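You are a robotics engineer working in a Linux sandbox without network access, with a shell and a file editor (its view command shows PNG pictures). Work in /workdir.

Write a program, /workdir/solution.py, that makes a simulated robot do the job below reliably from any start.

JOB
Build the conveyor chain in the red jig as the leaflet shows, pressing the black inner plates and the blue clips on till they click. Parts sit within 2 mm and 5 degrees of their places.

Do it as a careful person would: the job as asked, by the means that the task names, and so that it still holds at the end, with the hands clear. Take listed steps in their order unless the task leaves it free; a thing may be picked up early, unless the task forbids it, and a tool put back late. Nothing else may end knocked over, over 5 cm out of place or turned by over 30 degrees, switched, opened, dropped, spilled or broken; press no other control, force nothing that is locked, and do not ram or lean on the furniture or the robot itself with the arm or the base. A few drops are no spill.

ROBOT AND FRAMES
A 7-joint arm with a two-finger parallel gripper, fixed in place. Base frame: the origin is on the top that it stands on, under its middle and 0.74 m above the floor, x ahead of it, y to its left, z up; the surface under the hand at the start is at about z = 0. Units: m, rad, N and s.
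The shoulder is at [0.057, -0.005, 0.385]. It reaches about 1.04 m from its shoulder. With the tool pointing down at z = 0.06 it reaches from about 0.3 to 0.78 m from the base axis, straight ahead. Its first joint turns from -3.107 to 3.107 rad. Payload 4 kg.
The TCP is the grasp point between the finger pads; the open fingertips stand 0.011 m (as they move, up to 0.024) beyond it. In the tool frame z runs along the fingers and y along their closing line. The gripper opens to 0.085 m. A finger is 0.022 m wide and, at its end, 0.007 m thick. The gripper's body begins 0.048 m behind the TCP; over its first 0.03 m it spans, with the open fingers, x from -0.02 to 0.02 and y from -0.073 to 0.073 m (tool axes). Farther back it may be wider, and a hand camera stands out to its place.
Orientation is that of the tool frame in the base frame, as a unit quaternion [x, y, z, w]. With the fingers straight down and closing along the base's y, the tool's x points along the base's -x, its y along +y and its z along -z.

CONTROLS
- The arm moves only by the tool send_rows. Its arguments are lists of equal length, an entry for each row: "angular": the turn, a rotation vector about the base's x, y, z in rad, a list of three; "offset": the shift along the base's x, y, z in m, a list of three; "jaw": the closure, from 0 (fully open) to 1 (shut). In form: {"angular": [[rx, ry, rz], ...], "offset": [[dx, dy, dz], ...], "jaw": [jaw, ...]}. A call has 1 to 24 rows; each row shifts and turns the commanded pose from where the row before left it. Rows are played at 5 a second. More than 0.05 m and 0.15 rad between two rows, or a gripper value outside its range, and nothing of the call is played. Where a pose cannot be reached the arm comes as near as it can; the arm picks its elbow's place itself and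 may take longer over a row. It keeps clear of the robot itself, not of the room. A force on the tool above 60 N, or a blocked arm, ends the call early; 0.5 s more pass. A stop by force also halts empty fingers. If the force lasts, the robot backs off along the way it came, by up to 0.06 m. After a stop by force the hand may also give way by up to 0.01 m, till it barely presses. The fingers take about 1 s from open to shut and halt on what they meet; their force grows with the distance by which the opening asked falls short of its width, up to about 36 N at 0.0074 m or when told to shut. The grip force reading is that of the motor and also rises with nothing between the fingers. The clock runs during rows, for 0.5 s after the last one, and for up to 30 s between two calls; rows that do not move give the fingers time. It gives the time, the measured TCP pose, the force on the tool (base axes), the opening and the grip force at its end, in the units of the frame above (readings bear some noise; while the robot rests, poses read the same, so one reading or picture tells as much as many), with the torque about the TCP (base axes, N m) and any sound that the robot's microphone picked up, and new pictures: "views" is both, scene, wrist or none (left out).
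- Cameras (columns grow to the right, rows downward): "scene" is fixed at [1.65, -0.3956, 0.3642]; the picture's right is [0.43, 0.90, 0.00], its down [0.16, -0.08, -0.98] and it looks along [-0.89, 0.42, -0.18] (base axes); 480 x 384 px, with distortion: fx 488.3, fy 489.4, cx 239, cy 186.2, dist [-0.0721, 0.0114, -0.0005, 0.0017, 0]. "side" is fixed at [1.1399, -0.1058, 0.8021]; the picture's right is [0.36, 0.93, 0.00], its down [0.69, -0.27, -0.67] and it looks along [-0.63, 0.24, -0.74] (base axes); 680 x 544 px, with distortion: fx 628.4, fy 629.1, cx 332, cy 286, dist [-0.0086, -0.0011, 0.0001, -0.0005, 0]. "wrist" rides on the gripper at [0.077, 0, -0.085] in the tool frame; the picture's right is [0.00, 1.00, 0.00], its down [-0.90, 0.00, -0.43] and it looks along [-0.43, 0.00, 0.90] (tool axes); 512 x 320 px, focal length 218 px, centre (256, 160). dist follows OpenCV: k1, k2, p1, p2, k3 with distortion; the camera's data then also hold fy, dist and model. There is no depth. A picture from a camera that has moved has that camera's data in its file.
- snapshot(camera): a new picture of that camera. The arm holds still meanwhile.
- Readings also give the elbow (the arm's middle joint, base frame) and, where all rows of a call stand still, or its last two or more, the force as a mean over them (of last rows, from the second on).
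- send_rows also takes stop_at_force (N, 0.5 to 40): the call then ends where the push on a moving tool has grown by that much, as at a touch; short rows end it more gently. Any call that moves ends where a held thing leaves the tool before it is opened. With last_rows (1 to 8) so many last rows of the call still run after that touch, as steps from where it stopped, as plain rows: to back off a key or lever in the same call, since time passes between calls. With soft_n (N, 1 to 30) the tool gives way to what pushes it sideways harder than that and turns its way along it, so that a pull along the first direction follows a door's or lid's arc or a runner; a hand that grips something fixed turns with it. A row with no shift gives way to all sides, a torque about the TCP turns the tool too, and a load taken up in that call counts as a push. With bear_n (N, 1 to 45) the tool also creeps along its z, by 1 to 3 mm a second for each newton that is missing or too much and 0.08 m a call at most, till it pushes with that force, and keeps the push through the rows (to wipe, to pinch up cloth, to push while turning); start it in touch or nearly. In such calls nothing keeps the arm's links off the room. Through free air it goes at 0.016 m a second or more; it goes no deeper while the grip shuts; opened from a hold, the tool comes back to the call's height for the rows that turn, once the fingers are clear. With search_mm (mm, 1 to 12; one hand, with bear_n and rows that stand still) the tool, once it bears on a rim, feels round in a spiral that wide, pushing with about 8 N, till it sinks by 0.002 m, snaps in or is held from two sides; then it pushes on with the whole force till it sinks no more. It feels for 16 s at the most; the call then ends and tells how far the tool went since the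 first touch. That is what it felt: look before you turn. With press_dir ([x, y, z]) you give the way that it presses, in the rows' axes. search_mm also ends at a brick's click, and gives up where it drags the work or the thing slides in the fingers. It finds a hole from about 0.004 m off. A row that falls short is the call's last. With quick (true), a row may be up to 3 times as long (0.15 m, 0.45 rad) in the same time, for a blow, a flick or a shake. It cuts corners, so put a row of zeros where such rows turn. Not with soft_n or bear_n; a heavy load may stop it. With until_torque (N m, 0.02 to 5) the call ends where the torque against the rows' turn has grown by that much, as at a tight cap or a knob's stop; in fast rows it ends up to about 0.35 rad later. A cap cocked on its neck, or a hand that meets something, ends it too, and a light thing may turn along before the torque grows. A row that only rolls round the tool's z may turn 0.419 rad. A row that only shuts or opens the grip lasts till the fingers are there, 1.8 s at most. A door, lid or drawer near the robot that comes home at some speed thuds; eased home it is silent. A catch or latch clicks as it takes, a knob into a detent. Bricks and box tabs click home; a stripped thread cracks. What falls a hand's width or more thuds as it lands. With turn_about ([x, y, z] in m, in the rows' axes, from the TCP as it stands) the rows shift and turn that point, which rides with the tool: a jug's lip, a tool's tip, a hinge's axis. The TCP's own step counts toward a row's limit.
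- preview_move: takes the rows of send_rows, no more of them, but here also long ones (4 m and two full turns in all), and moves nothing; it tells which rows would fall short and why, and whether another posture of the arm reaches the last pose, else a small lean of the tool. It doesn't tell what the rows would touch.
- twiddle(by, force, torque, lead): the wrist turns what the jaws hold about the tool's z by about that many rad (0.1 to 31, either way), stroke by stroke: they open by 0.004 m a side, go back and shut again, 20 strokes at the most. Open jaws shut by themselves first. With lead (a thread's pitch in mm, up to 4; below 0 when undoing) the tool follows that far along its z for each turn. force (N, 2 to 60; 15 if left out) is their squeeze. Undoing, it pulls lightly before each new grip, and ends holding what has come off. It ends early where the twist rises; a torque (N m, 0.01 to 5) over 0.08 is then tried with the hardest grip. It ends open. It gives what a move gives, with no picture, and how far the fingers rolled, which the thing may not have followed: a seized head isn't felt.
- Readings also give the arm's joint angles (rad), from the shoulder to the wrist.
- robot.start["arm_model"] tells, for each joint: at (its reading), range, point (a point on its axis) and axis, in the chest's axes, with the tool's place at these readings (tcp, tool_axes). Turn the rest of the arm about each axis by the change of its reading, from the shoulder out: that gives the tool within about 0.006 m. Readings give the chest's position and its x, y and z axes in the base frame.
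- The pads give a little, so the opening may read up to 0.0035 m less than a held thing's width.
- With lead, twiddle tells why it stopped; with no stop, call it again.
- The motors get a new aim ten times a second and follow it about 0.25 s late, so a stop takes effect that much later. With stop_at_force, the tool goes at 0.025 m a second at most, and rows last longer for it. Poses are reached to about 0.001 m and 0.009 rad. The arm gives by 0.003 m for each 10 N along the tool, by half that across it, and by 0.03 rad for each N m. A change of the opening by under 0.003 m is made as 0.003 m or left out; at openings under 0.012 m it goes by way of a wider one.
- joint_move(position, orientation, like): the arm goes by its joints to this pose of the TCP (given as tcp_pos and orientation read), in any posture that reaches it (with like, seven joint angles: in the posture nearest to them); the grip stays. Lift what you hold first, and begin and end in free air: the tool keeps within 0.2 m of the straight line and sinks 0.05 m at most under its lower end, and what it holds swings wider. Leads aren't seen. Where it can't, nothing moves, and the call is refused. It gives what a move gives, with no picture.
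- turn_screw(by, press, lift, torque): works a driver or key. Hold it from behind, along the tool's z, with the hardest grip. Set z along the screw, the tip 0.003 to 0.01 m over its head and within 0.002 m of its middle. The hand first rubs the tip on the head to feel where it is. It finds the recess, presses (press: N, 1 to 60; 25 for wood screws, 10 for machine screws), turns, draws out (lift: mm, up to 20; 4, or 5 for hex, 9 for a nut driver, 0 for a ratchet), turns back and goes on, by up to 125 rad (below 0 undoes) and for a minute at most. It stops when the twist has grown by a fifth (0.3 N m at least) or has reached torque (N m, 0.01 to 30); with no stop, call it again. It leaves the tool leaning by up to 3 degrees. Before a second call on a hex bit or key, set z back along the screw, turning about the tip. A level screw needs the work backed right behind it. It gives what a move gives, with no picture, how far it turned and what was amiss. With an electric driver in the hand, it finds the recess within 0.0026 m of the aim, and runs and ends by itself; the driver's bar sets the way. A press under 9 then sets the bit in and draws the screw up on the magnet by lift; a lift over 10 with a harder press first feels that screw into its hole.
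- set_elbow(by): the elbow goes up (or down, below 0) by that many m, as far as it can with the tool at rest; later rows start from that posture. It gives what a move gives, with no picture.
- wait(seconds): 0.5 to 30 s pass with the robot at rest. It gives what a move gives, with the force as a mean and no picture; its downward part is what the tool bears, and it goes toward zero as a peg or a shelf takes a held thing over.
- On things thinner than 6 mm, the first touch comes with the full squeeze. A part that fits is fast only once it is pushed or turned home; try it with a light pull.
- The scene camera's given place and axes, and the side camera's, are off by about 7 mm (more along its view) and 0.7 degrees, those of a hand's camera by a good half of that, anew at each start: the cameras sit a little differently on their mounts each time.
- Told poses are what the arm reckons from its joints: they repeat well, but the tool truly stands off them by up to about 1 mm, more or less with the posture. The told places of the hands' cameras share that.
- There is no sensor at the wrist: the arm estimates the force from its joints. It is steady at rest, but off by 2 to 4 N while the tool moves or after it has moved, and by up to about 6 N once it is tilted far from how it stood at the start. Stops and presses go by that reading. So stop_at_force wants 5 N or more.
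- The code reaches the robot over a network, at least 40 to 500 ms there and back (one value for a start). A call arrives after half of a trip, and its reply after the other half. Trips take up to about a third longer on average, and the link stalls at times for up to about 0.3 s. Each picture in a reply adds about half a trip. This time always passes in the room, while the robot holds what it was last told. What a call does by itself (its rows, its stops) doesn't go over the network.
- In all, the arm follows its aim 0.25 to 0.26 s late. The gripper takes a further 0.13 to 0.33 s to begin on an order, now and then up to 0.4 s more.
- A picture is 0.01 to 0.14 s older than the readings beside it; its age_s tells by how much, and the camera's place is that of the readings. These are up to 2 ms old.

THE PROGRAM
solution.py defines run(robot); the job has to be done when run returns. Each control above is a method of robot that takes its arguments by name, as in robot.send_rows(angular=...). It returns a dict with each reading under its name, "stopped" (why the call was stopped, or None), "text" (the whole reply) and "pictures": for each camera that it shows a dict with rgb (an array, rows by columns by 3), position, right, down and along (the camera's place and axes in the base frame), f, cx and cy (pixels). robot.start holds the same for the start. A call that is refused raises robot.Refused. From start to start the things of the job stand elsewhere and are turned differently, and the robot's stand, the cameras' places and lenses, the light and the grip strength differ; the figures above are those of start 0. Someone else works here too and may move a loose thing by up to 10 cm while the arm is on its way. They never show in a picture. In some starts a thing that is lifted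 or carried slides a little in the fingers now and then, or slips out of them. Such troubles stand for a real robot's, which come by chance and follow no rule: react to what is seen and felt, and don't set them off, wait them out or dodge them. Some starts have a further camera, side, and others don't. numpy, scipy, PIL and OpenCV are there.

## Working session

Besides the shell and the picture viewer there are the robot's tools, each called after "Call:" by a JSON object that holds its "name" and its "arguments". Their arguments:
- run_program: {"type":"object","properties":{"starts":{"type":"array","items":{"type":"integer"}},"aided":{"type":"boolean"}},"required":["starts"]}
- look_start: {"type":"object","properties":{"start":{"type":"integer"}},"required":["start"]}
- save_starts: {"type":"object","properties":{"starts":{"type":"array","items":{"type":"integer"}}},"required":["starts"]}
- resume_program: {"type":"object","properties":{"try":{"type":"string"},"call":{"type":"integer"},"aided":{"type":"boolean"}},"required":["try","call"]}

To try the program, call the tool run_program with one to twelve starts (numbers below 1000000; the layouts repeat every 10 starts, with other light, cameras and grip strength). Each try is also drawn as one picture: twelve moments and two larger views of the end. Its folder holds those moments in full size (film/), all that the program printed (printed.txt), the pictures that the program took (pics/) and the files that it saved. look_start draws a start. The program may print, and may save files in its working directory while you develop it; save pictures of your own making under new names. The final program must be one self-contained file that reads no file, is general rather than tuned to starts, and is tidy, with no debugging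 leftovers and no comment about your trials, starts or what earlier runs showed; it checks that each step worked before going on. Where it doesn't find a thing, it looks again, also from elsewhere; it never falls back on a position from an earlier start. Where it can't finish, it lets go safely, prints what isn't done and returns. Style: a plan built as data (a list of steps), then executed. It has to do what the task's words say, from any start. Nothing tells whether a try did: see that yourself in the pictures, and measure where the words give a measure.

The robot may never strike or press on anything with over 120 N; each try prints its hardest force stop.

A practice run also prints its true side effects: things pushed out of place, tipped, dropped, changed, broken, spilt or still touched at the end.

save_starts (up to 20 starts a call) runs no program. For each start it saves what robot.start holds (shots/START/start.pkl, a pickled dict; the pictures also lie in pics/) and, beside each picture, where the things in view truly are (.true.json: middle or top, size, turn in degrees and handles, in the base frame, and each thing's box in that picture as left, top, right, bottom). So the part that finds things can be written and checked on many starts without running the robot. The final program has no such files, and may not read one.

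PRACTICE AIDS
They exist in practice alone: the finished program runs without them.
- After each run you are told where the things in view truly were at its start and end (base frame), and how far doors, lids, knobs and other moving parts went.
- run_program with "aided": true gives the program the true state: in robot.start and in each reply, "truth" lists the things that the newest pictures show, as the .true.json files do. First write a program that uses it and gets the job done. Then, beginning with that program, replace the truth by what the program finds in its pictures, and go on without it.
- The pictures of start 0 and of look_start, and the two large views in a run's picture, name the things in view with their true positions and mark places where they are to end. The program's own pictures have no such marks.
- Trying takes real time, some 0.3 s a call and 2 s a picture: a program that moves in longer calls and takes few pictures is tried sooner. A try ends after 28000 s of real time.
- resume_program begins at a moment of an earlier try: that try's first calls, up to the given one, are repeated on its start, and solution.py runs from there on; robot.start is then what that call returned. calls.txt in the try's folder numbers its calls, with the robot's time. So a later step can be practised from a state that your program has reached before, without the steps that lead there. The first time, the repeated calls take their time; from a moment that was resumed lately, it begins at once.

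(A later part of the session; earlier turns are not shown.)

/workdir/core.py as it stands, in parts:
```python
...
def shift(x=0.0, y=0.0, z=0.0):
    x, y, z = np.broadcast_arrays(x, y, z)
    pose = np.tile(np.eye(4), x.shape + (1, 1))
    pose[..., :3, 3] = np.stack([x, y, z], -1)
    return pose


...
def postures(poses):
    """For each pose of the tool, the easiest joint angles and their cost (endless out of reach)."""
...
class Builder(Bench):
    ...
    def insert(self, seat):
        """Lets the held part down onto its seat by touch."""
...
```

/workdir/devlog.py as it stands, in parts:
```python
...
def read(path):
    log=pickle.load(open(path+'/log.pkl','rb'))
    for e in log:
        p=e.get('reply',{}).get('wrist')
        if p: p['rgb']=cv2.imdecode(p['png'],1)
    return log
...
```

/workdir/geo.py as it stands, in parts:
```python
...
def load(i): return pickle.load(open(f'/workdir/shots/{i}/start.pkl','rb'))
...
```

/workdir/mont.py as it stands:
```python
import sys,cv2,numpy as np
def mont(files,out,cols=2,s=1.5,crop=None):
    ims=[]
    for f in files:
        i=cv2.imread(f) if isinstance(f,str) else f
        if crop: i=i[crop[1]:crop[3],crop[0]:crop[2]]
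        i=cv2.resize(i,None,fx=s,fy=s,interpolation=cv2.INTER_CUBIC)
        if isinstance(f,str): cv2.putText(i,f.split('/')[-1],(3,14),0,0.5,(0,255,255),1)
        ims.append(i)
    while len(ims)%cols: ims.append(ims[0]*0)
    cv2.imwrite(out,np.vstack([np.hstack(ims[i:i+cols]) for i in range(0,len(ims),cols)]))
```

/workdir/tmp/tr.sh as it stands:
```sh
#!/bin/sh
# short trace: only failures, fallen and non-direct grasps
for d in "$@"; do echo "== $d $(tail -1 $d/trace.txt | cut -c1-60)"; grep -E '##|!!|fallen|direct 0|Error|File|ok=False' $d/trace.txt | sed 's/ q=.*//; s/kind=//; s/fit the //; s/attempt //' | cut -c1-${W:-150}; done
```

Call:
{"name": "run_program", "arguments": {"starts": [10,11,12,13,14,15,16,17,18,19], "aided": true}}

```text
start 10: the program ran to its end; ended at 878 s after 340 calls; force stops 0; side effects: none; picture: runs/012_start10/film.png
truly, at the start (base frame, m): pin link middle [0.414, 0.047, 0.02], turned 176.0 degrees; outer plate middle [0.166, 0.126, 0.02], turned -1.0 degrees; pin link middle [0.715, 0.018, 0.02], turned -107.0 degrees; outer plate middle [0.169, 0.236, 0.02], turned -1.0 degrees; bush link middle [0.747, 0.313, 0.012], turned 0.0 degrees; bush link middle [0.787, 0.109, 0.012], turned 100.0 degrees; bush link middle [0.886, 0.21, 0.012], turned 41.0 degrees; nylon roller middle [0.395, 0.27, 0.008], turned -117.0 degrees; nylon roller middle [0.346, 0.341, 0.008], turned -15.0 degrees; nylon roller middle [0.642, 0.228, 0.008], turned -166.0 degrees; nylon roller middle [0.723, 0.249, 0.008], turned -95.0 degrees; nylon roller middle [0.549, 0.299, 0.008], turned 109.0 degrees; nylon roller middle [0.589, 0.372, 0.008], turned -138.0 degrees; push-on clip middle [0.168, 0.181, 0.019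], turned -1.0 degrees; push-on clip middle [0.17, 0.291, 0.019], turned -1.0 degrees; inner plate middle [0.272, 0.124, 0.02], turned -1.0 degrees
truly, at the end (base frame, m): pin link middle [0.45, 0.185, 0.032], turned 0.0 degrees; outer plate middle [0.55, 0.185, 0.043], turned -180.0 degrees; pin link middle [0.55, 0.185, 0.032], turned 0.0 degrees; outer plate middle [0.451, 0.185, 0.043], turned 0.0 degrees; bush link middle [0.5, 0.185, 0.028], turned -179.0 degrees; bush link middle [0.4, 0.185, 0.028], turned 180.0 degrees; bush link middle [0.6, 0.185, 0.028], turned 180.0 degrees; nylon roller middle [0.375, 0.185, 0.028], turned 78.0 degrees; nylon roller middle [0.475, 0.184, 0.028], turned -71.0 degrees; nylon roller middle [0.625, 0.185, 0.028], turned 80.0 degrees; nylon roller middle [0.575, 0.186, 0.028], turned -120.0 degrees; nylon roller middle [0.425, 0.185, 0.028], turned 50.0 degrees; nylon roller middle [0.525, 0.185, 0.028], turned -180.0 degrees; push-on clip middle [0.55, 0.185, 0.047], turned 0.0 degrees; push-on clip middle [0.45, 0.185, 0.047], turned 0.0 degrees; inner plate middle [0.6, 0.185, 0.039], turned 0.0 degrees
real time 1218 s, calls 425

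start 11: the program ran to its end; ended at 646 s after 310 calls; force stops 0; side effects: none; picture: runs/012_start11/film.png
truly, at the start (base frame, m): pin link middle [0.127, -0.264, 0.02], turned -176.0 degrees; outer plate middle [0.842, -0.129, 0.02], turned -174.0 degrees; pin link middle [0.417, -0.313, 0.02], turned -168.0 degrees; outer plate middle [0.853, -0.238, 0.02], turned -174.0 degrees; bush link middle [0.2, -0.247, 0.012], turned -82.0 degrees; bush link middle [0.479, -0.077, 0.012], turned 81.0 degrees; bush link middle [0.265, -0.245, 0.012], turned 123.0 degrees; nylon roller middle [0.627, -0.052, 0.008], turned 38.0 degrees; nylon roller middle [0.242, -0.161, 0.008], turned 127.0 degrees; nylon roller middle [0.567, -0.342, 0.008], turned 33.0 degrees; nylon roller middle [0.386, -0.076, 0.008], turned 100.0 degrees; nylon roller middle [0.352, 0.017, 0.008], turned 55.0 degrees; nylon roller middle [0.577, -0.093, 0.008], turned -155.0 degrees; push-on clip middle [0.847, -0.183, 0.019], turned -174.0 degrees; push-on clip middle [0.858, -0.293, 0.019], turned -174.0 degrees; inner plate middle [0.736, -0.139, 0.02], turned -174.0 degrees
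truly, at the end (base frame, m): pin link middle [0.55, -0.185, 0.032], turned 0.0 degrees; outer plate middle [0.45, -0.186, 0.043], turned 180.0 degrees; pin link middle [0.45, -0.185, 0.032], turned 0.0 degrees; outer plate middle [0.55, -0.186, 0.043], turned 180.0 degrees; bush link middle [0.6, -0.185, 0.028], turned 0.0 degrees; bush link middle [0.4, -0.185, 0.028], turned -1.0 degrees; bush link middle [0.5, -0.185, 0.028], turned 180.0 degrees; nylon roller middle [0.526, -0.186, 0.028], turned -31.0 degrees; nylon roller middle [0.625, -0.185, 0.028], turned 124.0 degrees; nylon roller middle [0.475, -0.185, 0.028], turned 120.0 degrees; nylon roller middle [0.375, -0.185, 0.028], turned 13.0 degrees; nylon roller middle [0.575, -0.185, 0.028], turned 34.0 degrees; nylon roller middle [0.425, -0.185, 0.028], turned -154.0 degrees; push-on clip middle [0.45, -0.185, 0.047], turned 180.0 degrees; push-on clip middle [0.55, -0.185, 0.047], turned -180.0 degrees; inner plate middle [0.4, -0.185, 0.039], turned 180.0 degrees
real time 753 s, calls 383

start 12: the program ran to its end; ended at 816 s after 351 calls; force stops 0; side effects: none; picture: runs/012_start12/film.png
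truly, at the start (base frame, m): pin link middle [0.818, 0.119, 0.02], turned 171.0 degrees; outer plate middle [0.088, 0.246, 0.02], turned -11.0 degrees; pin link middle [0.503, 0.402, 0.02], turned 117.0 degrees; outer plate middle [0.109, 0.354, 0.02], turned -11.0 degrees; bush link middle [0.852, 0.275, 0.012], turned -147.0 degrees; bush link middle [0.718, 0.215, 0.012], turned 29.0 degrees; bush link middle [0.698, 0.307, 0.012], turned 51.0 degrees; nylon roller middle [0.531, 0.169, 0.008], turned 13.0 degrees; nylon roller middle [0.339, 0.096, 0.008], turned 134.0 degrees; nylon roller middle [0.496, 0.313, 0.008], turned -98.0 degrees; nylon roller middle [0.576, 0.084, 0.008], turned 100.0 degrees; nylon roller middle [0.466, 0.055, 0.008], turned 55.0 degrees; nylon roller middle [0.703, 0.055, 0.008], turned 96.0 degrees; push-on clip middle [0.098, 0.3, 0.019], turned -11.0 degrees; push-on clip middle [0.119, 0.408, 0.019], turned -11.0 degrees; inner plate middle [0.192, 0.226, 0.02], turned -11.0 degrees
truly, at the end (base frame, m): pin link middle [0.5, 0.235, 0.032], turned 180.0 degrees; outer plate middle [0.5, 0.235, 0.043], turned 180.0 degrees; pin link middle [0.4, 0.235, 0.032], turned 0.0 degrees; outer plate middle [0.4, 0.235, 0.043], turned 0.0 degrees; bush link middle [0.55, 0.235, 0.028], turned 180.0 degrees; bush link middle [0.45, 0.235, 0.028], turned -180.0 degrees; bush link middle [0.35, 0.235, 0.028], turned 0.0 degrees; nylon roller middle [0.425, 0.235, 0.028], turned 115.0 degrees; nylon roller middle [0.325, 0.235, 0.028], turned -157.0 degrees; nylon roller middle [0.375, 0.235, 0.028], turned 175.0 degrees; nylon roller middle [0.525, 0.236, 0.028], turned 106.0 degrees; nylon roller middle [0.475, 0.235, 0.028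], turned 68.0 degrees; nylon roller middle [0.575, 0.235, 0.028], turned 96.0 degrees; push-on clip middle [0.5, 0.235, 0.047], turned 0.0 degrees; push-on clip middle [0.4, 0.235, 0.047], turned 0.0 degrees; inner plate middle [0.55, 0.235, 0.039], turned 0.0 degrees
real time 1015 s, calls 425

start 13: the program ran to its end; ended at 793 s after 364 calls; force stops 0; side effects: none; picture: runs/012_start13/film.png
truly, at the start (base frame, m): pin link middle [0.59, 0.324, 0.02], turned -102.0 degrees; outer plate middle [0.025, 0.25, 0.02], turned -13.0 degrees; pin link middle [0.675, 0.146, 0.02], turned -94.0 degrees; outer plate middle [0.05, 0.357, 0.02], turned -13.0 degrees; bush link middle [0.747, 0.046, 0.012], turned -28.0 degrees; bush link middle [0.413, 0.355, 0.012], turned -149.0 degrees; bush link middle [0.751, 0.137, 0.012], turned 144.0 degrees; nylon roller middle [0.324, 0.304, 0.008], turned -5.0 degrees; nylon roller middle [0.434, 0.289, 0.008], turned -68.0 degrees; nylon roller middle [0.258, 0.039, 0.008], turned -105.0 degrees; nylon roller middle [0.504, 0.304, 0.008], turned -144.0 degrees; nylon roller middle [0.698, 0.264, 0.008], turned -26.0 degrees; nylon roller middle [0.794, 0.255, 0.008], turned -5.0 degrees; push-on clip middle [0.038, 0.303, 0.019], turned -13.0 degrees; push-on clip middle [0.063, 0.41, 0.019], turned -13.0 degrees; inner plate middle [0.128, 0.225, 0.02], turned -13.0 degrees
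truly, at the end (base frame, m): pin link middle [0.35, 0.235, 0.032], turned -180.0 degrees; outer plate middle [0.45, 0.235, 0.043], turned 179.0 degrees; pin link middle [0.45, 0.235, 0.032], turned 0.0 degrees; outer plate middle [0.35, 0.235, 0.043], turned 0.0 degrees; bush link middle [0.5, 0.235, 0.028], turned 0.0 degrees; bush link middle [0.3, 0.235, 0.028], turned 0.0 degrees; bush link middle [0.4, 0.235, 0.028], turned -179.0 degrees; nylon roller middle [0.276, 0.235, 0.028], turned -146.0 degrees; nylon roller middle [0.325, 0.235, 0.028], turned -40.0 degrees; nylon roller middle [0.525, 0.235, 0.028], turned -71.0 degrees; nylon roller middle [0.376, 0.235, 0.028], turned -134.0 degrees; nylon roller middle [0.425, 0.235, 0.028], turned -47.0 degrees; nylon roller middle [0.476, 0.235, 0.028], turned -38.0 degrees; push-on clip middle [0.45, 0.235, 0.047], turned 0.0 degrees; push-on clip middle [0.35, 0.235, 0.047], turned 0.0 degrees; inner plate middle [0.5, 0.235, 0.039], turned 180.0 degrees
real time 946 s, calls 438

start 14: the program ran to its end; ended at 656 s after 315 calls; force stops 0; side effects: none; picture: runs/012_start14/film.png
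truly, at the start (base frame, m): pin link middle [0.771, -0.415, 0.02], turned -135.0 degrees; outer plate middle [0.266, 0.121, 0.02], turned -58.0 degrees; pin link middle [0.686, -0.215, 0.02], turned 130.0 degrees; outer plate middle [0.359, 0.179, 0.02], turned -58.0 degrees; bush link middle [0.494, -0.032, 0.012], turned 137.0 degrees; bush link middle [0.669, -0.301, 0.012], turned -17.0 degrees; bush link middle [0.711, -0.13, 0.012], turned 34.0 degrees; nylon roller middle [0.535, 0.07, 0.008], turned 152.0 degrees; nylon roller middle [0.659, -0.043, 0.008], turned -45.0 degrees; nylon roller middle [0.595, -0.145, 0.008], turned -54.0 degrees; nylon roller middle [0.407, -0.211, 0.008], turned -142.0 degrees; nylon roller middle [0.57, -0.337, 0.008], turned 8.0 degrees; nylon roller middle [0.553, -0.098, 0.008], turned -48.0 degrees; push-on clip middle [0.313, 0.15, 0.019], turned -58.0 degrees; push-on clip middle [0.406, 0.208, 0.019], turned -58.0 degrees; inner plate middle [0.322, 0.031, 0.02], turned -58.0 degrees
truly, at the end (base frame, m): pin link middle [0.52, -0.188, 0.032], turned 135.0 degrees; outer plate middle [0.52, -0.188, 0.043], turned 135.0 degrees; pin link middle [0.449, -0.117, 0.032], turned -45.0 degrees; outer plate middle [0.449, -0.117, 0.043], turned -45.0 degrees; bush link middle [0.414, -0.081, 0.028], turned 135.0 degrees; bush link middle [0.555, -0.223, 0.028], turned -45.0 degrees; bush link middle [0.484, -0.152, 0.028], turned -45.0 degrees; nylon roller middle [0.573, -0.241, 0.028], turned 89.0 degrees; nylon roller middle [0.538, -0.205, 0.028], turned -133.0 degrees; nylon roller middle [0.467, -0.135, 0.028], turned -86.0 degrees; nylon roller middle [0.396, -0.063, 0.028], turned 5.0 degrees; nylon roller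 middle [0.502, -0.17, 0.028], turned 75.0 degrees; nylon roller middle [0.432, -0.099, 0.028], turned 159.0 degrees; push-on clip middle [0.52, -0.188, 0.047], turned -45.0 degrees; push-on clip middle [0.449, -0.117, 0.047], turned -45.0 degrees; inner plate middle [0.555, -0.223, 0.039], turned -45.0 degrees
real time 874 s, calls 388

start 15: the program ran to its end; ended at 684 s after 317 calls; force stops 0; side effects: none; picture: runs/012_start15/film.png
truly, at the start (base frame, m): pin link middle [0.709, -0.293, 0.02], turned -67.0 degrees; outer plate middle [0.263, 0.111, 0.02], turned -45.0 degrees; pin link middle [0.645, -0.503, 0.02], turned -112.0 degrees; outer plate middle [0.34, 0.189, 0.02], turned -45.0 degrees; bush link middle [0.803, -0.193, 0.012], turned -75.0 degrees; bush link middle [0.393, -0.23, 0.012], turned -116.0 degrees; bush link middle [0.62, -0.342, 0.012], turned -90.0 degrees; nylon roller middle [0.455, 0.307, 0.008], turned -85.0 degrees; nylon roller middle [0.625, -0.158, 0.008], turned -62.0 degrees; nylon roller middle [0.447, 0.031, 0.008], turned -104.0 degrees; nylon roller middle [0.332, -0.196, 0.008], turned 44.0 degrees; nylon roller middle [0.505, -0.017, 0.008], turned -82.0 degrees; nylon roller middle [0.522, -0.093, 0.008], turned -111.0 degrees; push-on clip middle [0.301, 0.15, 0.019], turned -45.0 degrees; push-on clip middle [0.379, 0.228, 0.019], turned -45.0 degrees; inner plate middle [0.338, 0.036, 0.02], turned -45.0 degrees
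truly, at the end (base frame, m): pin link middle [0.449, -0.117, 0.032], turned 135.0 degrees; outer plate middle [0.52, -0.187, 0.043], turned 135.0 degrees; pin link middle [0.52, -0.187, 0.032], turned -45.0 degrees; outer plate middle [0.449, -0.117, 0.043], turned -45.0 degrees; bush link middle [0.556, -0.222, 0.028], turned 135.0 degrees; bush link middle [0.414, -0.081, 0.028], turned -45.0 degrees; bush link middle [0.485, -0.152, 0.028], turned -45.0 degrees; nylon roller middle [0.573, -0.24, 0.028], turned 172.0 degrees; nylon roller middle [0.502, -0.169, 0.028], turned -91.0 degrees; nylon roller middle [0.396, -0.064, 0.028], turned -173.0 degrees; nylon roller middle [0.538, -0.205, 0.028], turned 125.0 degrees; nylon roller middle [0.467, -0.135, 0.028], turned -125.0 degrees; nylon roller middle [0.431, -0.099, 0.028], turned -129.0 degrees; push-on clip middle [0.52, -0.187, 0.047], turned -45.0 degrees; push-on clip middle [0.449, -0.117, 0.047], turned -45.0 degrees; inner plate middle [0.485, -0.152, 0.039], turned -45.0 degrees
real time 825 s, calls 389

start 16: the program ran to its end; ended at 690 s after 342 calls; force stops 0; side effects: none; picture: runs/012_start16/film.png
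truly, at the start (base frame, m): pin link middle [0.765, 0.096, 0.02], turned -52.0 degrees; outer plate middle [0.172, 0.202, 0.02], turned 11.0 degrees; pin link middle [0.83, 0.222, 0.02], turned -5.0 degrees; outer plate middle [0.152, 0.31, 0.02], turned 11.0 degrees; bush link middle [0.76, 0.43, 0.012], turned -88.0 degrees; bush link middle [0.503, 0.334, 0.012], turned -170.0 degrees; bush link middle [0.623, 0.061, 0.012], turned 84.0 degrees; nylon roller middle [0.494, 0.068, 0.008], turned -113.0 degrees; nylon roller middle [0.71, 0.178, 0.008], turned 58.0 degrees; nylon roller middle [0.379, 0.337, 0.008], turned -149.0 degrees; nylon roller middle [0.416, 0.08, 0.008], turned -8.0 degrees; nylon roller middle [0.546, 0.268, 0.008], turned 0.0 degrees; nylon roller middle [0.619, 0.373, 0.008], turned 117.0 degrees; push-on clip middle [0.162, 0.256, 0.019], turned 11.0 degrees; push-on clip middle [0.141, 0.364, 0.019], turned 11.0 degrees; inner plate middle [0.277, 0.222, 0.02], turned 11.0 degrees
truly, at the end (base frame, m): pin link middle [0.45, 0.185, 0.032], turned -1.0 degrees; outer plate middle [0.55, 0.185, 0.043], turned 0.0 degrees; pin link middle [0.55, 0.185, 0.032], turned 180.0 degrees; outer plate middle [0.45, 0.185, 0.043], turned 0.0 degrees; bush link middle [0.6, 0.185, 0.028], turned -180.0 degrees; bush link middle [0.4, 0.185, 0.028], turned 180.0 degrees; bush link middle [0.5, 0.185, 0.028], turned 180.0 degrees; nylon roller middle [0.425, 0.185, 0.028], turned -112.0 degrees; nylon roller middle [0.525, 0.184, 0.028], turned 127.0 degrees; nylon roller middle [0.625, 0.185, 0.028], turned 157.0 degrees; nylon roller middle [0.375, 0.185, 0.028], turned 122.0 degrees; nylon roller middle [0.475, 0.185, 0.028], turned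 -84.0 degrees; nylon roller middle [0.575, 0.185, 0.028], turned 34.0 degrees; push-on clip middle [0.55, 0.185, 0.047], turned 0.0 degrees; push-on clip middle [0.45, 0.185, 0.047], turned 0.0 degrees; inner plate middle [0.4, 0.185, 0.039], turned -180.0 degrees
real time 830 s, calls 419

start 17: the program ran to its end; ended at 797 s after 348 calls; force stops 0; side effects: none; picture: runs/012_start17/film.png
truly, at the start (base frame, m): pin link middle [0.759, 0.258, 0.02], turned 46.0 degrees; outer plate middle [0.148, 0.244, 0.02], turned -19.0 degrees; pin link middle [0.847, 0.387, 0.02], turned 58.0 degrees; outer plate middle [0.184, 0.348, 0.02], turned -19.0 degrees; bush link middle [0.628, 0.313, 0.012], turned -176.0 degrees; bush link middle [0.729, 0.067, 0.012], turned -72.0 degrees; bush link middle [0.524, 0.035, 0.012], turned -103.0 degrees; nylon roller middle [0.445, 0.348, 0.008], turned 123.0 degrees; nylon roller middle [0.533, 0.444, 0.008], turned 51.0 degrees; nylon roller middle [0.533, 0.311, 0.008], turned -139.0 degrees; nylon roller middle [0.355, 0.125, 0.008], turned 12.0 degrees; nylon roller middle [0.668, 0.435, 0.008], turned -20.0 degrees; nylon roller middle [0.539, 0.136, 0.008], turned 120.0 degrees; push-on clip middle [0.166, 0.296, 0.019], turned -19.0 degrees; push-on clip middle [0.203, 0.4, 0.019], turned -19.0 degrees; inner plate middle [0.248, 0.209, 0.02], turned -19.0 degrees
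truly, at the end (base frame, m): pin link middle [0.45, 0.235, 0.032], turned 0.0 degrees; outer plate middle [0.55, 0.235, 0.043], turned 180.0 degrees; pin link middle [0.55, 0.235, 0.032], turned 180.0 degrees; outer plate middle [0.451, 0.235, 0.043], turned 0.0 degrees; bush link middle [0.4, 0.235, 0.028], turned 0.0 degrees; bush link middle [0.6, 0.235, 0.028], turned 0.0 degrees; bush link middle [0.5, 0.235, 0.028], turned 0.0 degrees; nylon roller middle [0.425, 0.235, 0.028], turned 5.0 degrees; nylon roller middle [0.575, 0.235, 0.028], turned -34.0 degrees; nylon roller middle [0.475, 0.235, 0.028], turned -166.0 degrees; nylon roller middle [0.375, 0.235, 0.028], turned 16.0 degrees; nylon roller middle [0.625, 0.235, 0.028], turned -51.0 degrees; nylon roller middle [0.525, 0.235, 0.028], turned -171.0 degrees; push-on clip middle [0.55, 0.235, 0.047], turned 0.0 degrees; push-on clip middle [0.45, 0.235, 0.047], turned 0.0 degrees; inner plate middle [0.6, 0.235, 0.039], turned 0.0 degrees
fit the bush link at +100 mm, attempt 1: stopped in row 9: the held thing left the tool; the commanded pose is now the measured one
real time 973 s, calls 427

start 18: the program ran to its end; ended at 659 s after 328 calls; force stops 0; side effects: none; picture: runs/012_start18/film.png
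truly, at the start (base frame, m): pin link middle [0.763, 0.265, 0.02], turned 55.0 degrees; outer plate middle [-0.004, 0.234, 0.02], turned -2.0 degrees; pin link middle [0.649, 0.213, 0.02], turned 89.0 degrees; outer plate middle [-0.001, 0.344, 0.02], turned -2.0 degrees; bush link middle [0.4, 0.159, 0.012], turned -32.0 degrees; bush link middle [0.657, 0.357, 0.012], turned -98.0 degrees; bush link middle [0.447, 0.353, 0.012], turned 160.0 degrees; nylon roller middle [0.204, 0.438, 0.008], turned 52.0 degrees; nylon roller middle [0.234, 0.331, 0.008], turned -52.0 degrees; nylon roller middle [0.287, 0.092, 0.008], turned -83.0 degrees; nylon roller middle [0.13, 0.064, 0.008], turned -101.0 degrees; nylon roller middle [0.565, 0.315, 0.008], turned -62.0 degrees; nylon roller middle [0.471, 0.023, 0.008], turned -165.0 degrees; push-on clip middle [-0.003, 0.289, 0.019], turned -2.0 degrees; push-on clip middle [0.001, 0.399, 0.019], turned -2.0 degrees; inner plate middle [0.101, 0.23, 0.02], turned -2.0 degrees
truly, at the end (base frame, m): pin link middle [0.4, 0.235, 0.032], turned 0.0 degrees; outer plate middle [-0.005, 0.234, 0.02], turned -2.0 degrees; pin link middle [0.3, 0.235, 0.032], turned -180.0 degrees; outer plate middle [-0.001, 0.344, 0.02], turned -2.0 degrees; bush link middle [0.25, 0.235, 0.028], turned 0.0 degrees; bush link middle [0.45, 0.235, 0.028], turned 180.0 degrees; bush link middle [0.351, 0.235, 0.028], turned 0.0 degrees; nylon roller middle [0.326, 0.235, 0.028], turned -32.0 degrees; nylon roller middle [0.225, 0.235, 0.028], turned -81.0 degrees; nylon roller middle [0.275, 0.235, 0.028], turned -49.0 degrees; nylon roller middle [0.475, 0.235, 0.028], turned 139.0 degrees; nylon roller middle [0.375, 0.235, 0.028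], turned -83.0 degrees; nylon roller middle [0.425, 0.235, 0.028], turned -96.0 degrees; push-on clip middle [-0.003, 0.289, 0.019], turned -2.0 degrees; push-on clip middle [0.001, 0.399, 0.019], turned -2.0 degrees; inner plate middle [0.45, 0.235, 0.039], turned 0.0 degrees
fit the inner plate at +100 mm, attempt 1: the arm fell short of its aim
fit the inner plate at +100 mm, attempt 2: the arm fell short of its aim
fit the outer plate at -50 mm, attempt 1: the arm fell short of its aim
fit the outer plate at -50 mm, attempt 2: the arm fell short of its aim
fit the outer plate at -50 mm, attempt 3: the arm fell short of its aim
fit the outer plate at -50 mm, attempt 4: the arm fell short of its aim
fit the outer plate at -50 mm, attempt 5: the arm fell short of its aim
fit the outer plate at -50 mm, attempt 6: the arm fell short of its aim
fit the outer plate at -50 mm, attempt 7: the arm fell short of its aim
fit the outer plate at -50 mm, attempt 8: the arm fell short of its aim
Not done: fit the outer plate at -50 mm; fit the outer plate at +50 mm; fit the clip at -50 mm; press the clip at -50 mm; fit the clip at +50 mm; press the clip
real time 668 s, calls 384

start 19: the program ran to its end; ended at 688 s after 312 calls; force stops 0; side effects: none; picture: runs/012_start19/film.png
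truly, at the start (base frame, m): pin link middle [0.8, 0.035, 0.02], turned 112.0 degrees; outer plate middle [0.171, 0.226, 0.02], turned 8.0 degrees; pin link middle [0.713, 0.174, 0.02], turned 40.0 degrees; outer plate middle [0.156, 0.335, 0.02], turned 8.0 degrees; bush link middle [0.481, 0.066, 0.012], turned 164.0 degrees; bush link middle [0.588, 0.364, 0.012], turned -170.0 degrees; bush link middle [0.765, 0.271, 0.012], turned 117.0 degrees; nylon roller middle [0.561, 0.166, 0.008], turned -32.0 degrees; nylon roller middle [0.408, 0.076, 0.008], turned -154.0 degrees; nylon roller middle [0.502, 0.158, 0.008], turned 149.0 degrees; nylon roller middle [0.84, 0.18, 0.008], turned -143.0 degrees; nylon roller middle [0.447, 0.122, 0.008], turned 61.0 degrees; nylon roller middle [0.614, 0.436, 0.008], turned 78.0 degrees; push-on clip middle [0.163, 0.28, 0.019], turned 8.0 degrees; push-on clip middle [0.148, 0.389, 0.019], turned 8.0 degrees; inner plate middle [0.276, 0.24, 0.02], turned 8.0 degrees
truly, at the end (base frame, m): pin link middle [0.55, 0.235, 0.032], turned -180.0 degrees; outer plate middle [0.551, 0.236, 0.043], turned 0.0 degrees; pin link middle [0.45, 0.235, 0.032], turned 180.0 degrees; outer plate middle [0.451, 0.235, 0.043], turned 0.0 degrees; bush link middle [0.4, 0.235, 0.028], turned -179.0 degrees; bush link middle [0.5, 0.235, 0.028], turned 0.0 degrees; bush link middle [0.6, 0.235, 0.028], turned 0.0 degrees; nylon roller middle [0.476, 0.235, 0.028], turned -29.0 degrees; nylon roller middle [0.526, 0.235, 0.028], turned -148.0 degrees; nylon roller middle [0.425, 0.236, 0.028], turned 148.0 degrees; nylon roller middle [0.625, 0.235, 0.028], turned -102.0 degrees; nylon roller middle [0.375, 0.235, 0.028], turned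 124.0 degrees; nylon roller middle [0.575, 0.235, 0.028], turned -1.0 degrees; push-on clip middle [0.45, 0.235, 0.047], turned 0.0 degrees; push-on clip middle [0.55, 0.235, 0.047], turned 0.0 degrees; inner plate middle [0.4, 0.235, 0.039], turned 1.0 degrees
real time 799 s, calls 387
```

```bash
cd /workdir; cp -r src tmp/src_run012; sh tmp/tr.sh runs/012_*; grep -n 'inner plate at +100' runs/012_start18/trace.txt | head -2; sed -n '/fit the inner plate at +100 mm$/,$p' runs/012_start18/trace.txt | cut -c1-220 | head -50
```

```text
== runs/012_start10 337   872    press force=[-8.0, -3.6, 31.8] miss=[1.2, -0.4,
 81   214  grasp at [0.886, 0.21, -0.0] cost 9.7 grip 1 pitch 0.4 direct 0
== runs/012_start11 307   641    press force=[-5.1, -0.2, 18.1] miss=[1.0, 0.4, 
== runs/012_start12 348   810    press force=[-5.7, -4.7, 25.3] miss=[-0.3, 0.4,
 35    87  grasp at [0.819, 0.119, -0.0] cost 9.2 grip 2 pitch 0.1 direct 0
 85   217  grasp at [0.852, 0.275, 0.0] cost 9.4 grip 1 pitch 0.3 direct 0
== runs/012_start13 361   787    press force=[-4.9, -3.7, 25.8] miss=[-0.9, 0.2,
== runs/012_start14 311   651    press force=[-4.0, 1.9, 19.8] miss=[0.7, 0.0, 1
== runs/012_start15 314   679    press force=[-2.8, 2.4, 13.1] miss=[0.1, -0.1, 
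== runs/012_start16 339   685    press force=[-3.9, -2.3, 17.5] miss=[0.6, 0.2, 
 38    78  grasp at [0.829, 0.222, -0.0] cost 9.2 grip 2 pitch 0.2 direct 0
 90   192  grasp at [0.759, 0.429, -0.0] cost 9.4 grip 1 pitch 0.3 direct 0
== runs/012_start17 345   792    press force=[-6.1, -1.8, 24.1] miss=[1.0, -0.5,
 35    81  grasp at [0.845, 0.388, -0.0] cost 10.0 grip 1 pitch 0.5 direct 0
 98   246  ## bush link at +100 mm, 1: stopped in row 9: the held thing left the tool; the commanded pose is now the measured one
108   268    fallen bush link place=[190.2, -82.8, -0.2] score=0.70 at=[226.5, -96.4, 0.6] tilt=0.00
== runs/012_start18 327   658  ## Not done: fit the outer plate at -50 mm; fit t
280   562  ## inner plate at +100 mm, 1: the arm fell short of its aim
282   565  ## inner plate at +100 mm, 2: the arm fell short of its aim
294   598    fallen inner plate place=[0.0, 85.0, 2.0] score=0.83 at=[0.3, 85.8, 0.3] tilt=0.00
319   647  !! approach: the arm fell short of its aim
319   647  ## outer plate at -50 mm, 1: the arm fell short of its aim
321   652  !! approach: the arm fell short of its aim
321   652  ## outer plate at -50 mm, 2: the arm fell short of its aim
322   652  !! approach: the arm fell short of its aim
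322   652  ## outer plate at -50 mm, 3: the arm fell short of its aim
323   654  !! approach: the arm fell short of its aim
323   654  ## outer plate at -50 mm, 4: the arm fell short of its aim
324   654  !! approach: the arm fell short of its aim
324   654  ## outer plate at -50 mm, 5: the arm fell short of its aim
325   656  !! approach: the arm fell short of its aim
325   656  ## outer plate at -50 mm, 6: the arm fell short of its aim
326   656  !! approach: the arm fell short of its aim
326   656  ## outer plate at -50 mm, 7: the arm fell short of its aim
327   658  !! approach: the arm fell short of its aim
327   658  ## outer plate at -50 mm, 8: the arm fell short of its aim
327   658  ## Not done: outer plate at -50 mm; fit the outer plate at +50 mm; fit the clip at -50 mm; press the clip at -50 mm; fit the clip at +50 mm
== runs/012_start19 309   682    press force=[-5.4, -0.6, 15.1] miss=[0.6, -0.5,
79:268   537 fit the inner plate at +100 mm
81:280   562  ## fit the inner plate at +100 mm, attempt 1: the arm fell short of its aim
268   537 fit the inner plate at +100 mm
272   546  grasp at [0.102, 0.23, 0.018] cost 11.1 grip 1 pitch -0.5 direct 1 q=[1.9, 1.0, 0.7, 2.0, 2.6, -1.0, -2.5] ideal=[1.5, 0.9, -0.0, 2.0, 0.1, 0.8, 0.0]
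280   562  ## fit the inner plate at +100 mm, attempt 1: the arm fell short of its aim
282   565  ## fit the inner plate at +100 mm, attempt 2: the arm fell short of its aim
286   579  put aside
294   598    fallen kind=inner plate place=[0.0, 85.0, 2.0] score=0.83 at=[0.3, 85.8, 0.3] tilt=0.00
296   606  grasp at [0.351, 0.321, -0.0] cost 0.3 grip 0 pitch -0.0 direct 1 q=[1.6, 1.4, 1.5, 1.9, 1.7, -1.5, -2.8] ideal=[0.8, 0.8, 0.0, 1.9, 0.0, 0.4, -0.8]
302   618    inhand kind=inner plate d=[-0.1, -0.2, -0.3, -0.4, -6.8, -2.8]
304   623    touch miss=[-0.3, 0.4, 0.5, 1.6, -2.8, -0.8]
307   626    placed d=[-1.2, 0.3, -0.4, -0.0, -0.0, 0.5] share=0.86 colour=(0.92,1.00) ok=True
307   626 press the inner plate at +100 mm
310   633    press touch miss=[0.7, 0.2, -0.5, 0.0, -4.0, 1.6]
314   637    press force=[-7.8, -3.5, 25.8] miss=[0.2, 0.1, 1.0] heard=snap
316   640 fit the outer plate at -50 mm
319   647  !! approach: the arm fell short of its aim
319   647  ## fit the outer plate at -50 mm, attempt 1: the arm fell short of its aim
321   652  !! approach: the arm fell short of its aim
321   652  ## fit the outer plate at -50 mm, attempt 2: the arm fell short of its aim
322   652  !! approach: the arm fell short of its aim
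322   652  ## fit the outer plate at -50 mm, attempt 3: the arm fell short of its aim
323   654  !! approach: the arm fell short of its aim
323   654  ## fit the outer plate at -50 mm, attempt 4: the arm fell short of its aim
324   654  !! approach: the arm fell short of its aim
324   654  ## fit the outer plate at -50 mm, attempt 5: the arm fell short of its aim
325   656  !! approach: the arm fell short of its aim
325   656  ## fit the outer plate at -50 mm, attempt 6: the arm fell short of its aim
326   656  !! approach: the arm fell short of its aim
326   656  ## fit the outer plate at -50 mm, attempt 7: the arm fell short of its aim
327   658  !! approach: the arm fell short of its aim
327   658  ## fit the outer plate at -50 mm, attempt 8: the arm fell short of its aim
327   658  ## Not done: fit the outer plate at -50 mm; fit the outer plate at +50 mm; fit the clip at -50 mm; press the clip at -50 mm; fit the clip at +50 mm; press the clip at +50 mm
```

```bash
cd /workdir; cat tmp/calls.py
```

```text
import sys;sys.path.insert(0,'/workdir')
from dev import *
L=[e for e in read(sys.argv[1]) if 'reply' in e]
for i in range(int(sys.argv[2]),min(int(sys.argv[3])+1,len(L))):
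    e=L[i];r=e['reply'];kw=e['kw']
    if 'tcp_pos' not in r: print(i,e['name']);continue
    print(i,e['name'],'rows',len(kw.get('jaw',[])),'d',np.round(np.sum(kw.get('offset',[[0,0,0]]),0),4),{k:v for k,v in kw.items() if k not in('jaw','offset','angular','views')},'t',r['t'],r['tcp_pos'],'F',r['ft_force'],'gap',r['finger_gap'],r['gripper_force'],'q',np.round(r['joint angles'],1) if len(sys.argv)>4 else '',r['stopped'] or '',r.get('heard') or '',r['text'].split('\n')[-1][:230] if 'search_mm' in kw else '')
```

```bash
cd /workdir; cat > tmp/q.py <<'E'
import sys;sys.path.insert(0,'/workdir')
from dev import *
L=[e for e in read(sys.argv[1]) if 'reply' in e]
for i in range(int(sys.argv[2]),min(int(sys.argv[3])+1,len(L))):
    e=L[i];r=e['reply'];kw=e['kw']
    if 'tcp_pos' not in r: continue
    T=shift(*r['tcp_pos']);T[:3,:3]=Rotation.from_quat(r['orientation']).as_matrix()
    print(i,e['name'][:5],len(kw.get('jaw',[])),np.round(r['tcp_pos'],3),'tilt %.1f'%np.arccos(-T[2,2]),'q',np.round(r['joint angles'],1),'id',postures(T)[0].round(1),(r['stopped'] or '')[:60], [l[:150] for l in r['text'].split('\n') if 'short' in l or 'reach' in l])
E
python3 tmp/q.py runs/012_start18 255 327
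```

```text
256 send_ 7 [0.361 0.235 0.079] tilt 0.7 q [ 0.6  1.1  0.4  1.4  2.6 -1.4 -0. ] id [ 0.1  1.2 -0.6  1.4  0.3  1.3  2.4]  []
257 send_ 9 [0.361 0.236 0.058] tilt 0.7 q [ 0.6  1.2  0.4  1.4  2.6 -1.3 -0. ] id [ 0.1  1.2 -0.6  1.4  0.3  1.2  2.4] stopped in row 9: the force on the tool changed by as much a []
258 send_ 3 [0.361 0.236 0.058] tilt 0.7 q [ 0.6  1.2  0.4  1.4  2.6 -1.3 -0. ] id [ 0.1  1.2 -0.6  1.4  0.3  1.2  2.4]  []
259 send_ 6 [0.362 0.235 0.099] tilt 0.7 q [ 0.6  1.1  0.4  1.5  2.6 -1.4 -0. ] id [ 0.1  1.2 -0.7  1.4  0.2  1.3  2.4]  []
261 send_ 10 [0.351 0.236 0.096] tilt 0.0 q [ 1.   0.7  0.4  2.1  2.4 -0.4  0. ] id [ 0.5  0.7 -0.3  2.1  0.6  0.4  1.9]  []
262 send_ 3 [0.351 0.236 0.096] tilt 0.0 q [ 1.   0.7  0.4  2.1  2.4 -0.4  0. ] id [ 0.5  0.7 -0.3  2.1  0.6  0.4  1.9]  []
263 send_ 12 [0.351 0.236 0.066] tilt 0.0 q [ 0.9  0.8  0.3  2.1  2.4 -0.3  0.1] id [ 0.5  0.8 -0.3  2.1  0.7  0.3  1.8] stopped in row 12: the force on the tool changed by as much  []
264 send_ 2 [0.351 0.236 0.066] tilt 0.0 q [ 0.9  0.8  0.3  2.1  2.4 -0.3  0.1] id [ 0.5  0.8 -0.3  2.1  0.7  0.3  1.8]  []
265 send_ 2 [0.351 0.236 0.065] tilt 0.0 q [ 0.9  0.8  0.3  2.1  2.3 -0.3  0.1] id [ 0.5  0.8 -0.3  2.1  0.7  0.3  1.8]  []
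266 send_ 2 [0.351 0.236 0.064] tilt 0.0 q [ 0.9  0.8  0.3  2.1  2.3 -0.3  0.1] id [ 0.5  0.8 -0.3  2.1  0.7  0.3  1.8]  []
267 send_ 2 [0.351 0.236 0.064] tilt 0.0 q [ 0.9  0.8  0.3  2.1  2.3 -0.3  0.1] id [ 0.5  0.8 -0.3  2.1  0.7  0.3  1.8]  []
268 send_ 6 [0.351 0.235 0.093] tilt 0.0 q [ 1.   0.7  0.4  2.1  2.4 -0.4  0. ] id [ 0.5  0.7 -0.3  2.1  0.6  0.4  1.9]  []
269 send_ 8 [0.269 0.246 0.091] tilt 0.2 q [ 1.5  0.8  0.6  2.3  2.1 -0.3 -0.5] id [ 1.   0.7 -0.   2.3  0.8  0.2  0.8]  []
270 send_ 8 [0.17  0.257 0.09 ] tilt 0.4 q [ 1.9  0.9  0.8  2.2  2.5 -0.6 -1.9] id [1.4 0.8 0.  2.1 0.4 0.6 0.2]  []
271 send_ 7 [0.104 0.265 0.089] tilt 0.5 q [ 1.9  1.   0.7  2.   2.6 -1.  -2.5] id [1.5 0.9 0.  2.  0.1 0.8 0. ]  []
273 send_ 3 [0.103 0.254 0.071] tilt 0.5 q [ 1.9  1.   0.7  2.   2.5 -0.9 -2.4] id [ 1.4  0.9 -0.   2.   0.   0.7  0. ]  []
274 send_ 15 [0.101 0.234 0.032] tilt 0.5 q [ 1.9  1.1  0.6  2.1  2.4 -0.8 -2.4] id [1.4 1.  0.  2.  0.1 0.6 0. ]  []
275 send_ 3 [0.101 0.234 0.032] tilt 0.5 q [ 1.9  1.1  0.6  2.1  2.4 -0.8 -2.4] id [ 1.4  1.  -0.   2.   0.1  0.6  0. ]  []
276 send_ 7 [0.102 0.255 0.082] tilt 0.5 q [ 1.9  1.   0.7  2.   2.5 -0.9 -2.4] id [ 1.4  0.9 -0.   2.   0.   0.8  0. ]  []
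277 send_ 8 [0.169 0.262 0.082] tilt 0.5 q [ 1.6  1.   0.8  1.9  2.4 -1.1 -2.6] id [ 1.1  0.9 -0.   1.9 -0.1  0.8 -0.1]  []
278 send_ 8 [0.25  0.272 0.082] tilt 0.5 q [ 1.3  1.1  0.8  1.9  2.2 -1.3 -2.8] id [ 0.7  0.9  0.   1.8 -0.3  0.9 -0.3]  []
279 send_ 8 [0.33  0.282 0.082] tilt 0.5 q [ 1.1  1.2  1.1  1.9  1.8 -1.5 -3.1] id [ 0.5  0.9 -0.   1.8 -0.6  0.8 -0.5]  []
280 send_ 7 [0.339 0.282 0.082] tilt 0.5 q [ 1.2  1.6  1.5  1.9  1.6 -2.  -3.1] id [ 0.5  0.9  0.   1.9 -0.6  0.8 -0.5]  ['out of reach, approached as far as the arm can: row 1 (row 1: joint 7 at its end (1 is at the shoulder); short by 0.005 m and 0.035 rad)']
281 send_ 6 [0.339 0.283 0.122] tilt 0.5 q [ 1.2  1.5  1.6  1.9  1.7 -2.  -3.1] id [ 0.5  0.8 -0.   1.9 -0.6  0.8 -0.6]  []
282 send_ 13 [0.339 0.282 0.122] tilt 0.5 q [ 1.2  1.5  1.6  1.9  1.7 -2.  -3.1] id [ 0.5  0.8  0.   1.9 -0.6  0.8 -0.6]  ['out of reach, approached as far as the arm can: row 2 (row 2: joint 6, 7 at its end (1 is at the shoulder); short by 0.013 m and 0.105 rad)']
283 send_ 22 [0.35  0.324 0.082] tilt 0.5 q [ 1.6  1.4  1.3  1.5  2.3 -1.4 -1.9] id [ 1.   1.  -0.   1.4  0.3  1.1  0.4]  []
284 send_ 23 [0.35  0.324 0.019] tilt 0.5 q [ 1.6  1.5  1.2  1.4  2.2 -1.4 -1.9] id [1.  1.2 0.  1.4 0.3 1.  0.3] stopped in row 22: the force on the tool changed by as much  []
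285 send_ 3 [0.351 0.324 0.019] tilt 0.5 q [ 1.6  1.5  1.2  1.4  2.2 -1.4 -1.9] id [1.  1.2 0.  1.4 0.3 1.  0.3]  []
286 send_ 9 [0.35  0.324 0.093] tilt 0.5 q [ 1.6  1.4  1.3  1.5  2.3 -1.4 -1.9] id [1.  1.  0.  1.4 0.3 1.1 0.4]  []
287 send_ 22 [0.362 0.314 0.122] tilt 0.2 q [ 1.4  1.6  1.8  1.8  1.6 -2.  -3.1] id [ 0.7  0.8  0.   1.8 -0.3  0.7 -0.8]  ['out of reach, approached as far as the arm can: row 18 (row 18: joint 7 at its end (1 is at the shoulder); short by 0.002 m and 0.122 rad)']
288 send_ 24 [0.379 0.263 0.11 ] tilt 0.5 q [ 1.1  1.3  1.3  2.   1.6 -1.7 -0.3] id [-0.   0.9 -0.5  2.  -0.1  0.4  1.8]  []
289 send_ 1 [0.378 0.263 0.11 ] tilt 0.5 q [ 1.1  1.3  1.3  2.   1.6 -1.7 -0.3] id [-0.   0.9 -0.5  2.  -0.1  0.4  1.8]  []
291 send_ 16 [0.372 0.344 0.123] tilt 0.4 q [ 1.4  1.4  1.5  1.4  2.  -1.8 -2.3] id [0.8 1.  0.  1.4 0.  1.2 0. ]  []
293 send_ 16 [0.342 0.332 0.126] tilt 0.2 q [ 1.8  1.3  1.5  1.9  2.  -1.3 -0.9] id [ 1.   0.7 -0.   1.8  0.3  0.7  1. ]  []
295 send_ 23 [0.352 0.32  0.082] tilt 0.0 q [ 1.6  1.4  1.5  1.9  1.7 -1.5 -2.8] id [ 0.8  0.8  0.   1.9  0.   0.4 -0.8]  []
297 send_ 3 [0.352 0.321 0.069] tilt 0.0 q [ 1.6  1.5  1.5  1.9  1.6 -1.4 -2.8] id [ 0.8  0.8 -0.   1.9  0.   0.4 -0.8]  []
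298 send_ 16 [0.352 0.321 0.024] tilt 0.0 q [ 1.6  1.5  1.4  1.9  1.5 -1.4 -2.8] id [ 0.8  0.9  0.   1.9  0.   0.3 -0.8]  []
299 send_ 3 [0.352 0.321 0.024] tilt 0.0 q [ 1.6  1.5  1.4  1.9  1.5 -1.4 -2.8] id [ 0.8  0.9  0.   1.9  0.   0.3 -0.8]  []
300 send_ 9 [0.351 0.321 0.092] tilt 0.0 q [ 1.6  1.4  1.5  1.9  1.7 -1.5 -2.8] id [ 0.8  0.8 -0.   1.9  0.   0.5 -0.8]  []
301 send_ 7 [0.411 0.3   0.092] tilt 0.0 q [ 1.5  1.4  1.5  1.8  1.7 -1.5 -2.8] id [ 0.7  0.8  0.   1.8  0.   0.5 -0.7]  []
303 send_ 7 [0.452 0.235 0.082] tilt 0.0 q [ 1.3  1.4  1.5  1.8  1.7 -1.5 -2.6] id [ 0.5  0.8 -0.   1.8 -0.   0.5 -0.5]  []
304 send_ 9 [0.452 0.236 0.062] tilt 0.0 q [ 1.3  1.5  1.5  1.9  1.6 -1.4 -2.6] id [ 0.5  0.9 -0.   1.8 -0.   0.4 -0.5] stopped in row 9: the force on the tool changed by as much a []
305 send_ 3 [0.452 0.236 0.062] tilt 0.0 q [ 1.3  1.5  1.5  1.8  1.6 -1.4 -2.6] id [ 0.5  0.9 -0.   1.8  0.   0.5 -0.5]  []
306 send_ 6 [0.452 0.236 0.102] tilt 0.0 q [ 1.3  1.4  1.5  1.8  1.7 -1.5 -2.6] id [ 0.5  0.8  0.   1.8  0.   0.5 -0.5]  []
308 send_ 6 [0.451 0.236 0.096] tilt 0.0 q [ 1.3  1.4  1.5  1.9  1.7 -1.5 -2.6] id [ 0.5  0.8  0.   1.8 -0.   0.5 -0.5]  []
309 send_ 3 [0.451 0.236 0.096] tilt 0.0 q [ 1.3  1.4  1.5  1.9  1.7 -1.5 -2.6] id [ 0.5  0.8  0.   1.8 -0.   0.5 -0.5]  []
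310 send_ 12 [0.452 0.235 0.066] tilt 0.0 q [ 1.3  1.5  1.5  1.9  1.6 -1.4 -2.6] id [ 0.5  0.9  0.   1.8 -0.   0.5 -0.5] stopped in row 12: the force on the tool changed by as much  []
311 send_ 2 [0.452 0.236 0.066] tilt 0.0 q [ 1.3  1.5  1.5  1.9  1.6 -1.4 -2.6] id [ 0.5  0.9 -0.   1.8 -0.   0.5 -0.5]  []
312 send_ 2 [0.452 0.236 0.065] tilt 0.0 q [ 1.3  1.5  1.5  1.9  1.6 -1.4 -2.6] id [ 0.5  0.9  0.   1.8 -0.   0.5 -0.5]  []
313 send_ 2 [0.451 0.236 0.065] tilt 0.0 q [ 1.3  1.5  1.5  1.9  1.6 -1.4 -2.6] id [ 0.5  0.9 -0.   1.8 -0.   0.4 -0.5]  []
314 send_ 2 [0.451 0.235 0.064] tilt 0.0 q [ 1.3  1.5  1.4  1.9  1.6 -1.4 -2.6] id [ 0.5  0.9 -0.   1.8 -0.   0.4 -0.5]  []
315 send_ 2 [0.451 0.235 0.064] tilt 0.0 q [ 1.3  1.5  1.4  1.9  1.6 -1.4 -2.6] id [ 0.5  0.9 -0.   1.8 -0.   0.4 -0.5]  []
316 send_ 7 [0.451 0.235 0.093] tilt 0.0 q [ 1.3  1.4  1.5  1.9  1.7 -1.5 -2.6] id [ 0.5  0.8  0.   1.8 -0.   0.5 -0.5]  []
317 send_ 7 [0.341 0.262 0.094] tilt 0.1 q [ 1.5  1.4  1.5  2.1  1.7 -1.5 -2.6] id [ 0.7  0.7 -0.   2.  -0.1  0.4 -0.6]  []
318 send_ 7 [0.204 0.296 0.096] tilt 0.1 q [ 1.9  1.4  1.5  2.2  1.7 -1.5 -2.8] id [ 1.   0.7 -0.   2.2 -0.3  0.3 -0.7]  []
319 send_ 6 [0.137 0.314 0.096] tilt 0.1 q [ 1.9  1.   1.1  2.3  1.8 -1.  -3.1] id [ 1.2  0.7 -0.   2.2 -0.5  0.3 -0.8]  ["out of reach, approached as far as the arm can: row 3 (row 3: the arm would meet the robot's body; short by 0.015 m and 0.0 rad)"]
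320 send_ 3 [0.137 0.314 0.096] tilt 0.1 q [ 1.9  1.   1.1  2.3  1.8 -1.  -3.1] id [ 1.2  0.7 -0.   2.2 -0.5  0.3 -0.8]  []
321 send_ 8 [0.214 0.294 0.202] tilt 0.0 q [ 2.   0.7  1.3  2.2  2.2 -1.  -3. ] id [ 1.1  0.4 -0.   2.2 -0.   0.6 -0.9]  ["out of reach, approached as far as the arm can: row 6 (row 6: the arm would meet the robot's body; short by 0.013 m and 0.035 rad)"]
322 send_ 14 [0.214 0.293 0.203] tilt 0.0 q [ 2.   0.7  1.3  2.2  2.2 -1.  -3. ] id [ 1.1  0.4 -0.   2.2 -0.   0.6 -0.9]  ["out of reach, approached as far as the arm can: row 2 (row 2: the arm would meet the robot's body; short by 0.025 m and 0.052 rad)"]
323 send_ 14 [0.216 0.293 0.204] tilt 0.0 q [ 2.   0.7  1.3  2.2  2.2 -1.  -3. ] id [ 1.1  0.4 -0.   2.2  0.   0.6 -0.9]  ["out of reach, approached as far as the arm can: row 2 (row 2: the arm would meet the robot's body; short by 0.025 m and 0.052 rad)"]
324 send_ 13 [0.217 0.293 0.207] tilt 0.0 q [ 2.   0.7  1.3  2.2  2.2 -1.  -3. ] id [ 1.1  0.4 -0.   2.2  0.   0.6 -0.9]  ["out of reach, approached as far as the arm can: row 2 (row 2: the arm would meet the robot's body; short by 0.027 m and 0.052 rad)"]
325 send_ 13 [0.218 0.292 0.208] tilt 0.0 q [ 2.   0.7  1.3  2.2  2.2 -1.  -3. ] id [ 1.1  0.4 -0.   2.2  0.   0.6 -0.8]  ["out of reach, approached as far as the arm can: row 2 (row 2: the arm would meet the robot's body; short by 0.028 m and 0.052 rad)"]
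326 send_ 13 [0.218 0.292 0.208] tilt 0.0 q [ 2.   0.7  1.3  2.2  2.2 -1.  -3. ] id [ 1.1  0.4 -0.   2.2  0.   0.6 -0.8]  ["out of reach, approached as far as the arm can: row 2 (row 2: the arm would meet the robot's body; short by 0.029 m and 0.052 rad)"]
327 send_ 13 [0.218 0.292 0.208] tilt 0.0 q [ 2.   0.7  1.3  2.2  2.2 -1.  -3. ] id [ 1.1  0.4 -0.   2.2  0.   0.6 -0.8]  ["out of reach, approached as far as the arm can: row 2 (row 2: the arm would meet the robot's body; short by 0.029 m and 0.052 rad)"]
```

```bash
cd /workdir; cat > tmp/flip.py <<'E'
import sys;sys.path.insert(0,'/workdir')
from dev import *
for d in sorted(glob.glob(sys.argv[1])):
    import pickle
    L=[e for e in pickle.load(open(d+'/log.pkl','rb')) if 'reply' in e]
    Q=np.array([e['reply'].get('joint angles',[np.nan]*7) for e in L]);ok=~np.isnan(Q[:,0]);I=np.nonzero(ok)[0];Q=Q[ok]
    runs=lambda m:[(int(I[a]),int(I[b-1])) for a,b in np.flatnonzero(np.diff(np.r_[0,m,0])).reshape(-1,2)]
    print(d[5:],'neg q6',runs(Q[:,5]<0),'|q5|>1.6',runs(abs(Q[:,4])>1.6),'max q3 %.1f q1 %.1f q7 %.1f'%(abs(Q[3:,2]).max(),Q[:,0].max(),abs(Q[3:,6]).max()),'jm',sum(e['name']=='joint_move' for e in L))
E
python3 tmp/flip.py 'runs/012_*'
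```

```text
012_start10 neg q6 [(282, 292)] |q5|>1.6 [] max q3 0.9 q1 1.3 q7 2.0 jm 4
012_start11 neg q6 [(248, 253), (263, 266), (274, 278), (295, 300)] |q5|>1.6 [] max q3 0.8 q1 0.3 q7 2.1 jm 4
012_start12 neg q6 [] |q5|>1.6 [] max q3 0.7 q1 1.7 q7 2.3 jm 5
012_start13 neg q6 [(73, 74), (114, 115), (238, 253)] |q5|>1.6 [(246, 253)] max q3 1.7 q1 1.7 q7 2.5 jm 30
012_start14 neg q6 [(260, 294), (296, 314)] |q5|>1.6 [(268, 314)] max q3 1.7 q1 0.5 q7 2.5 jm 8
012_start15 neg q6 [(261, 267)] |q5|>1.6 [] max q3 1.5 q1 1.0 q7 1.8 jm 12
012_start16 neg q6 [] |q5|>1.6 [(204, 207)] max q3 0.6 q1 1.3 q7 1.9 jm 7
012_start17 neg q6 [(40, 43), (294, 300)] |q5|>1.6 [] max q3 1.1 q1 1.6 q7 1.9 jm 4
012_start18 neg q6 [(206, 216), (242, 328)] |q5|>1.6 [(245, 279), (281, 297), (300, 328)] max q3 1.8 q1 2.0 q7 3.1 jm 38
012_start19 neg q6 [] |q5|>1.6 [] max q3 0.7 q1 1.3 q7 2.0 jm 1
```

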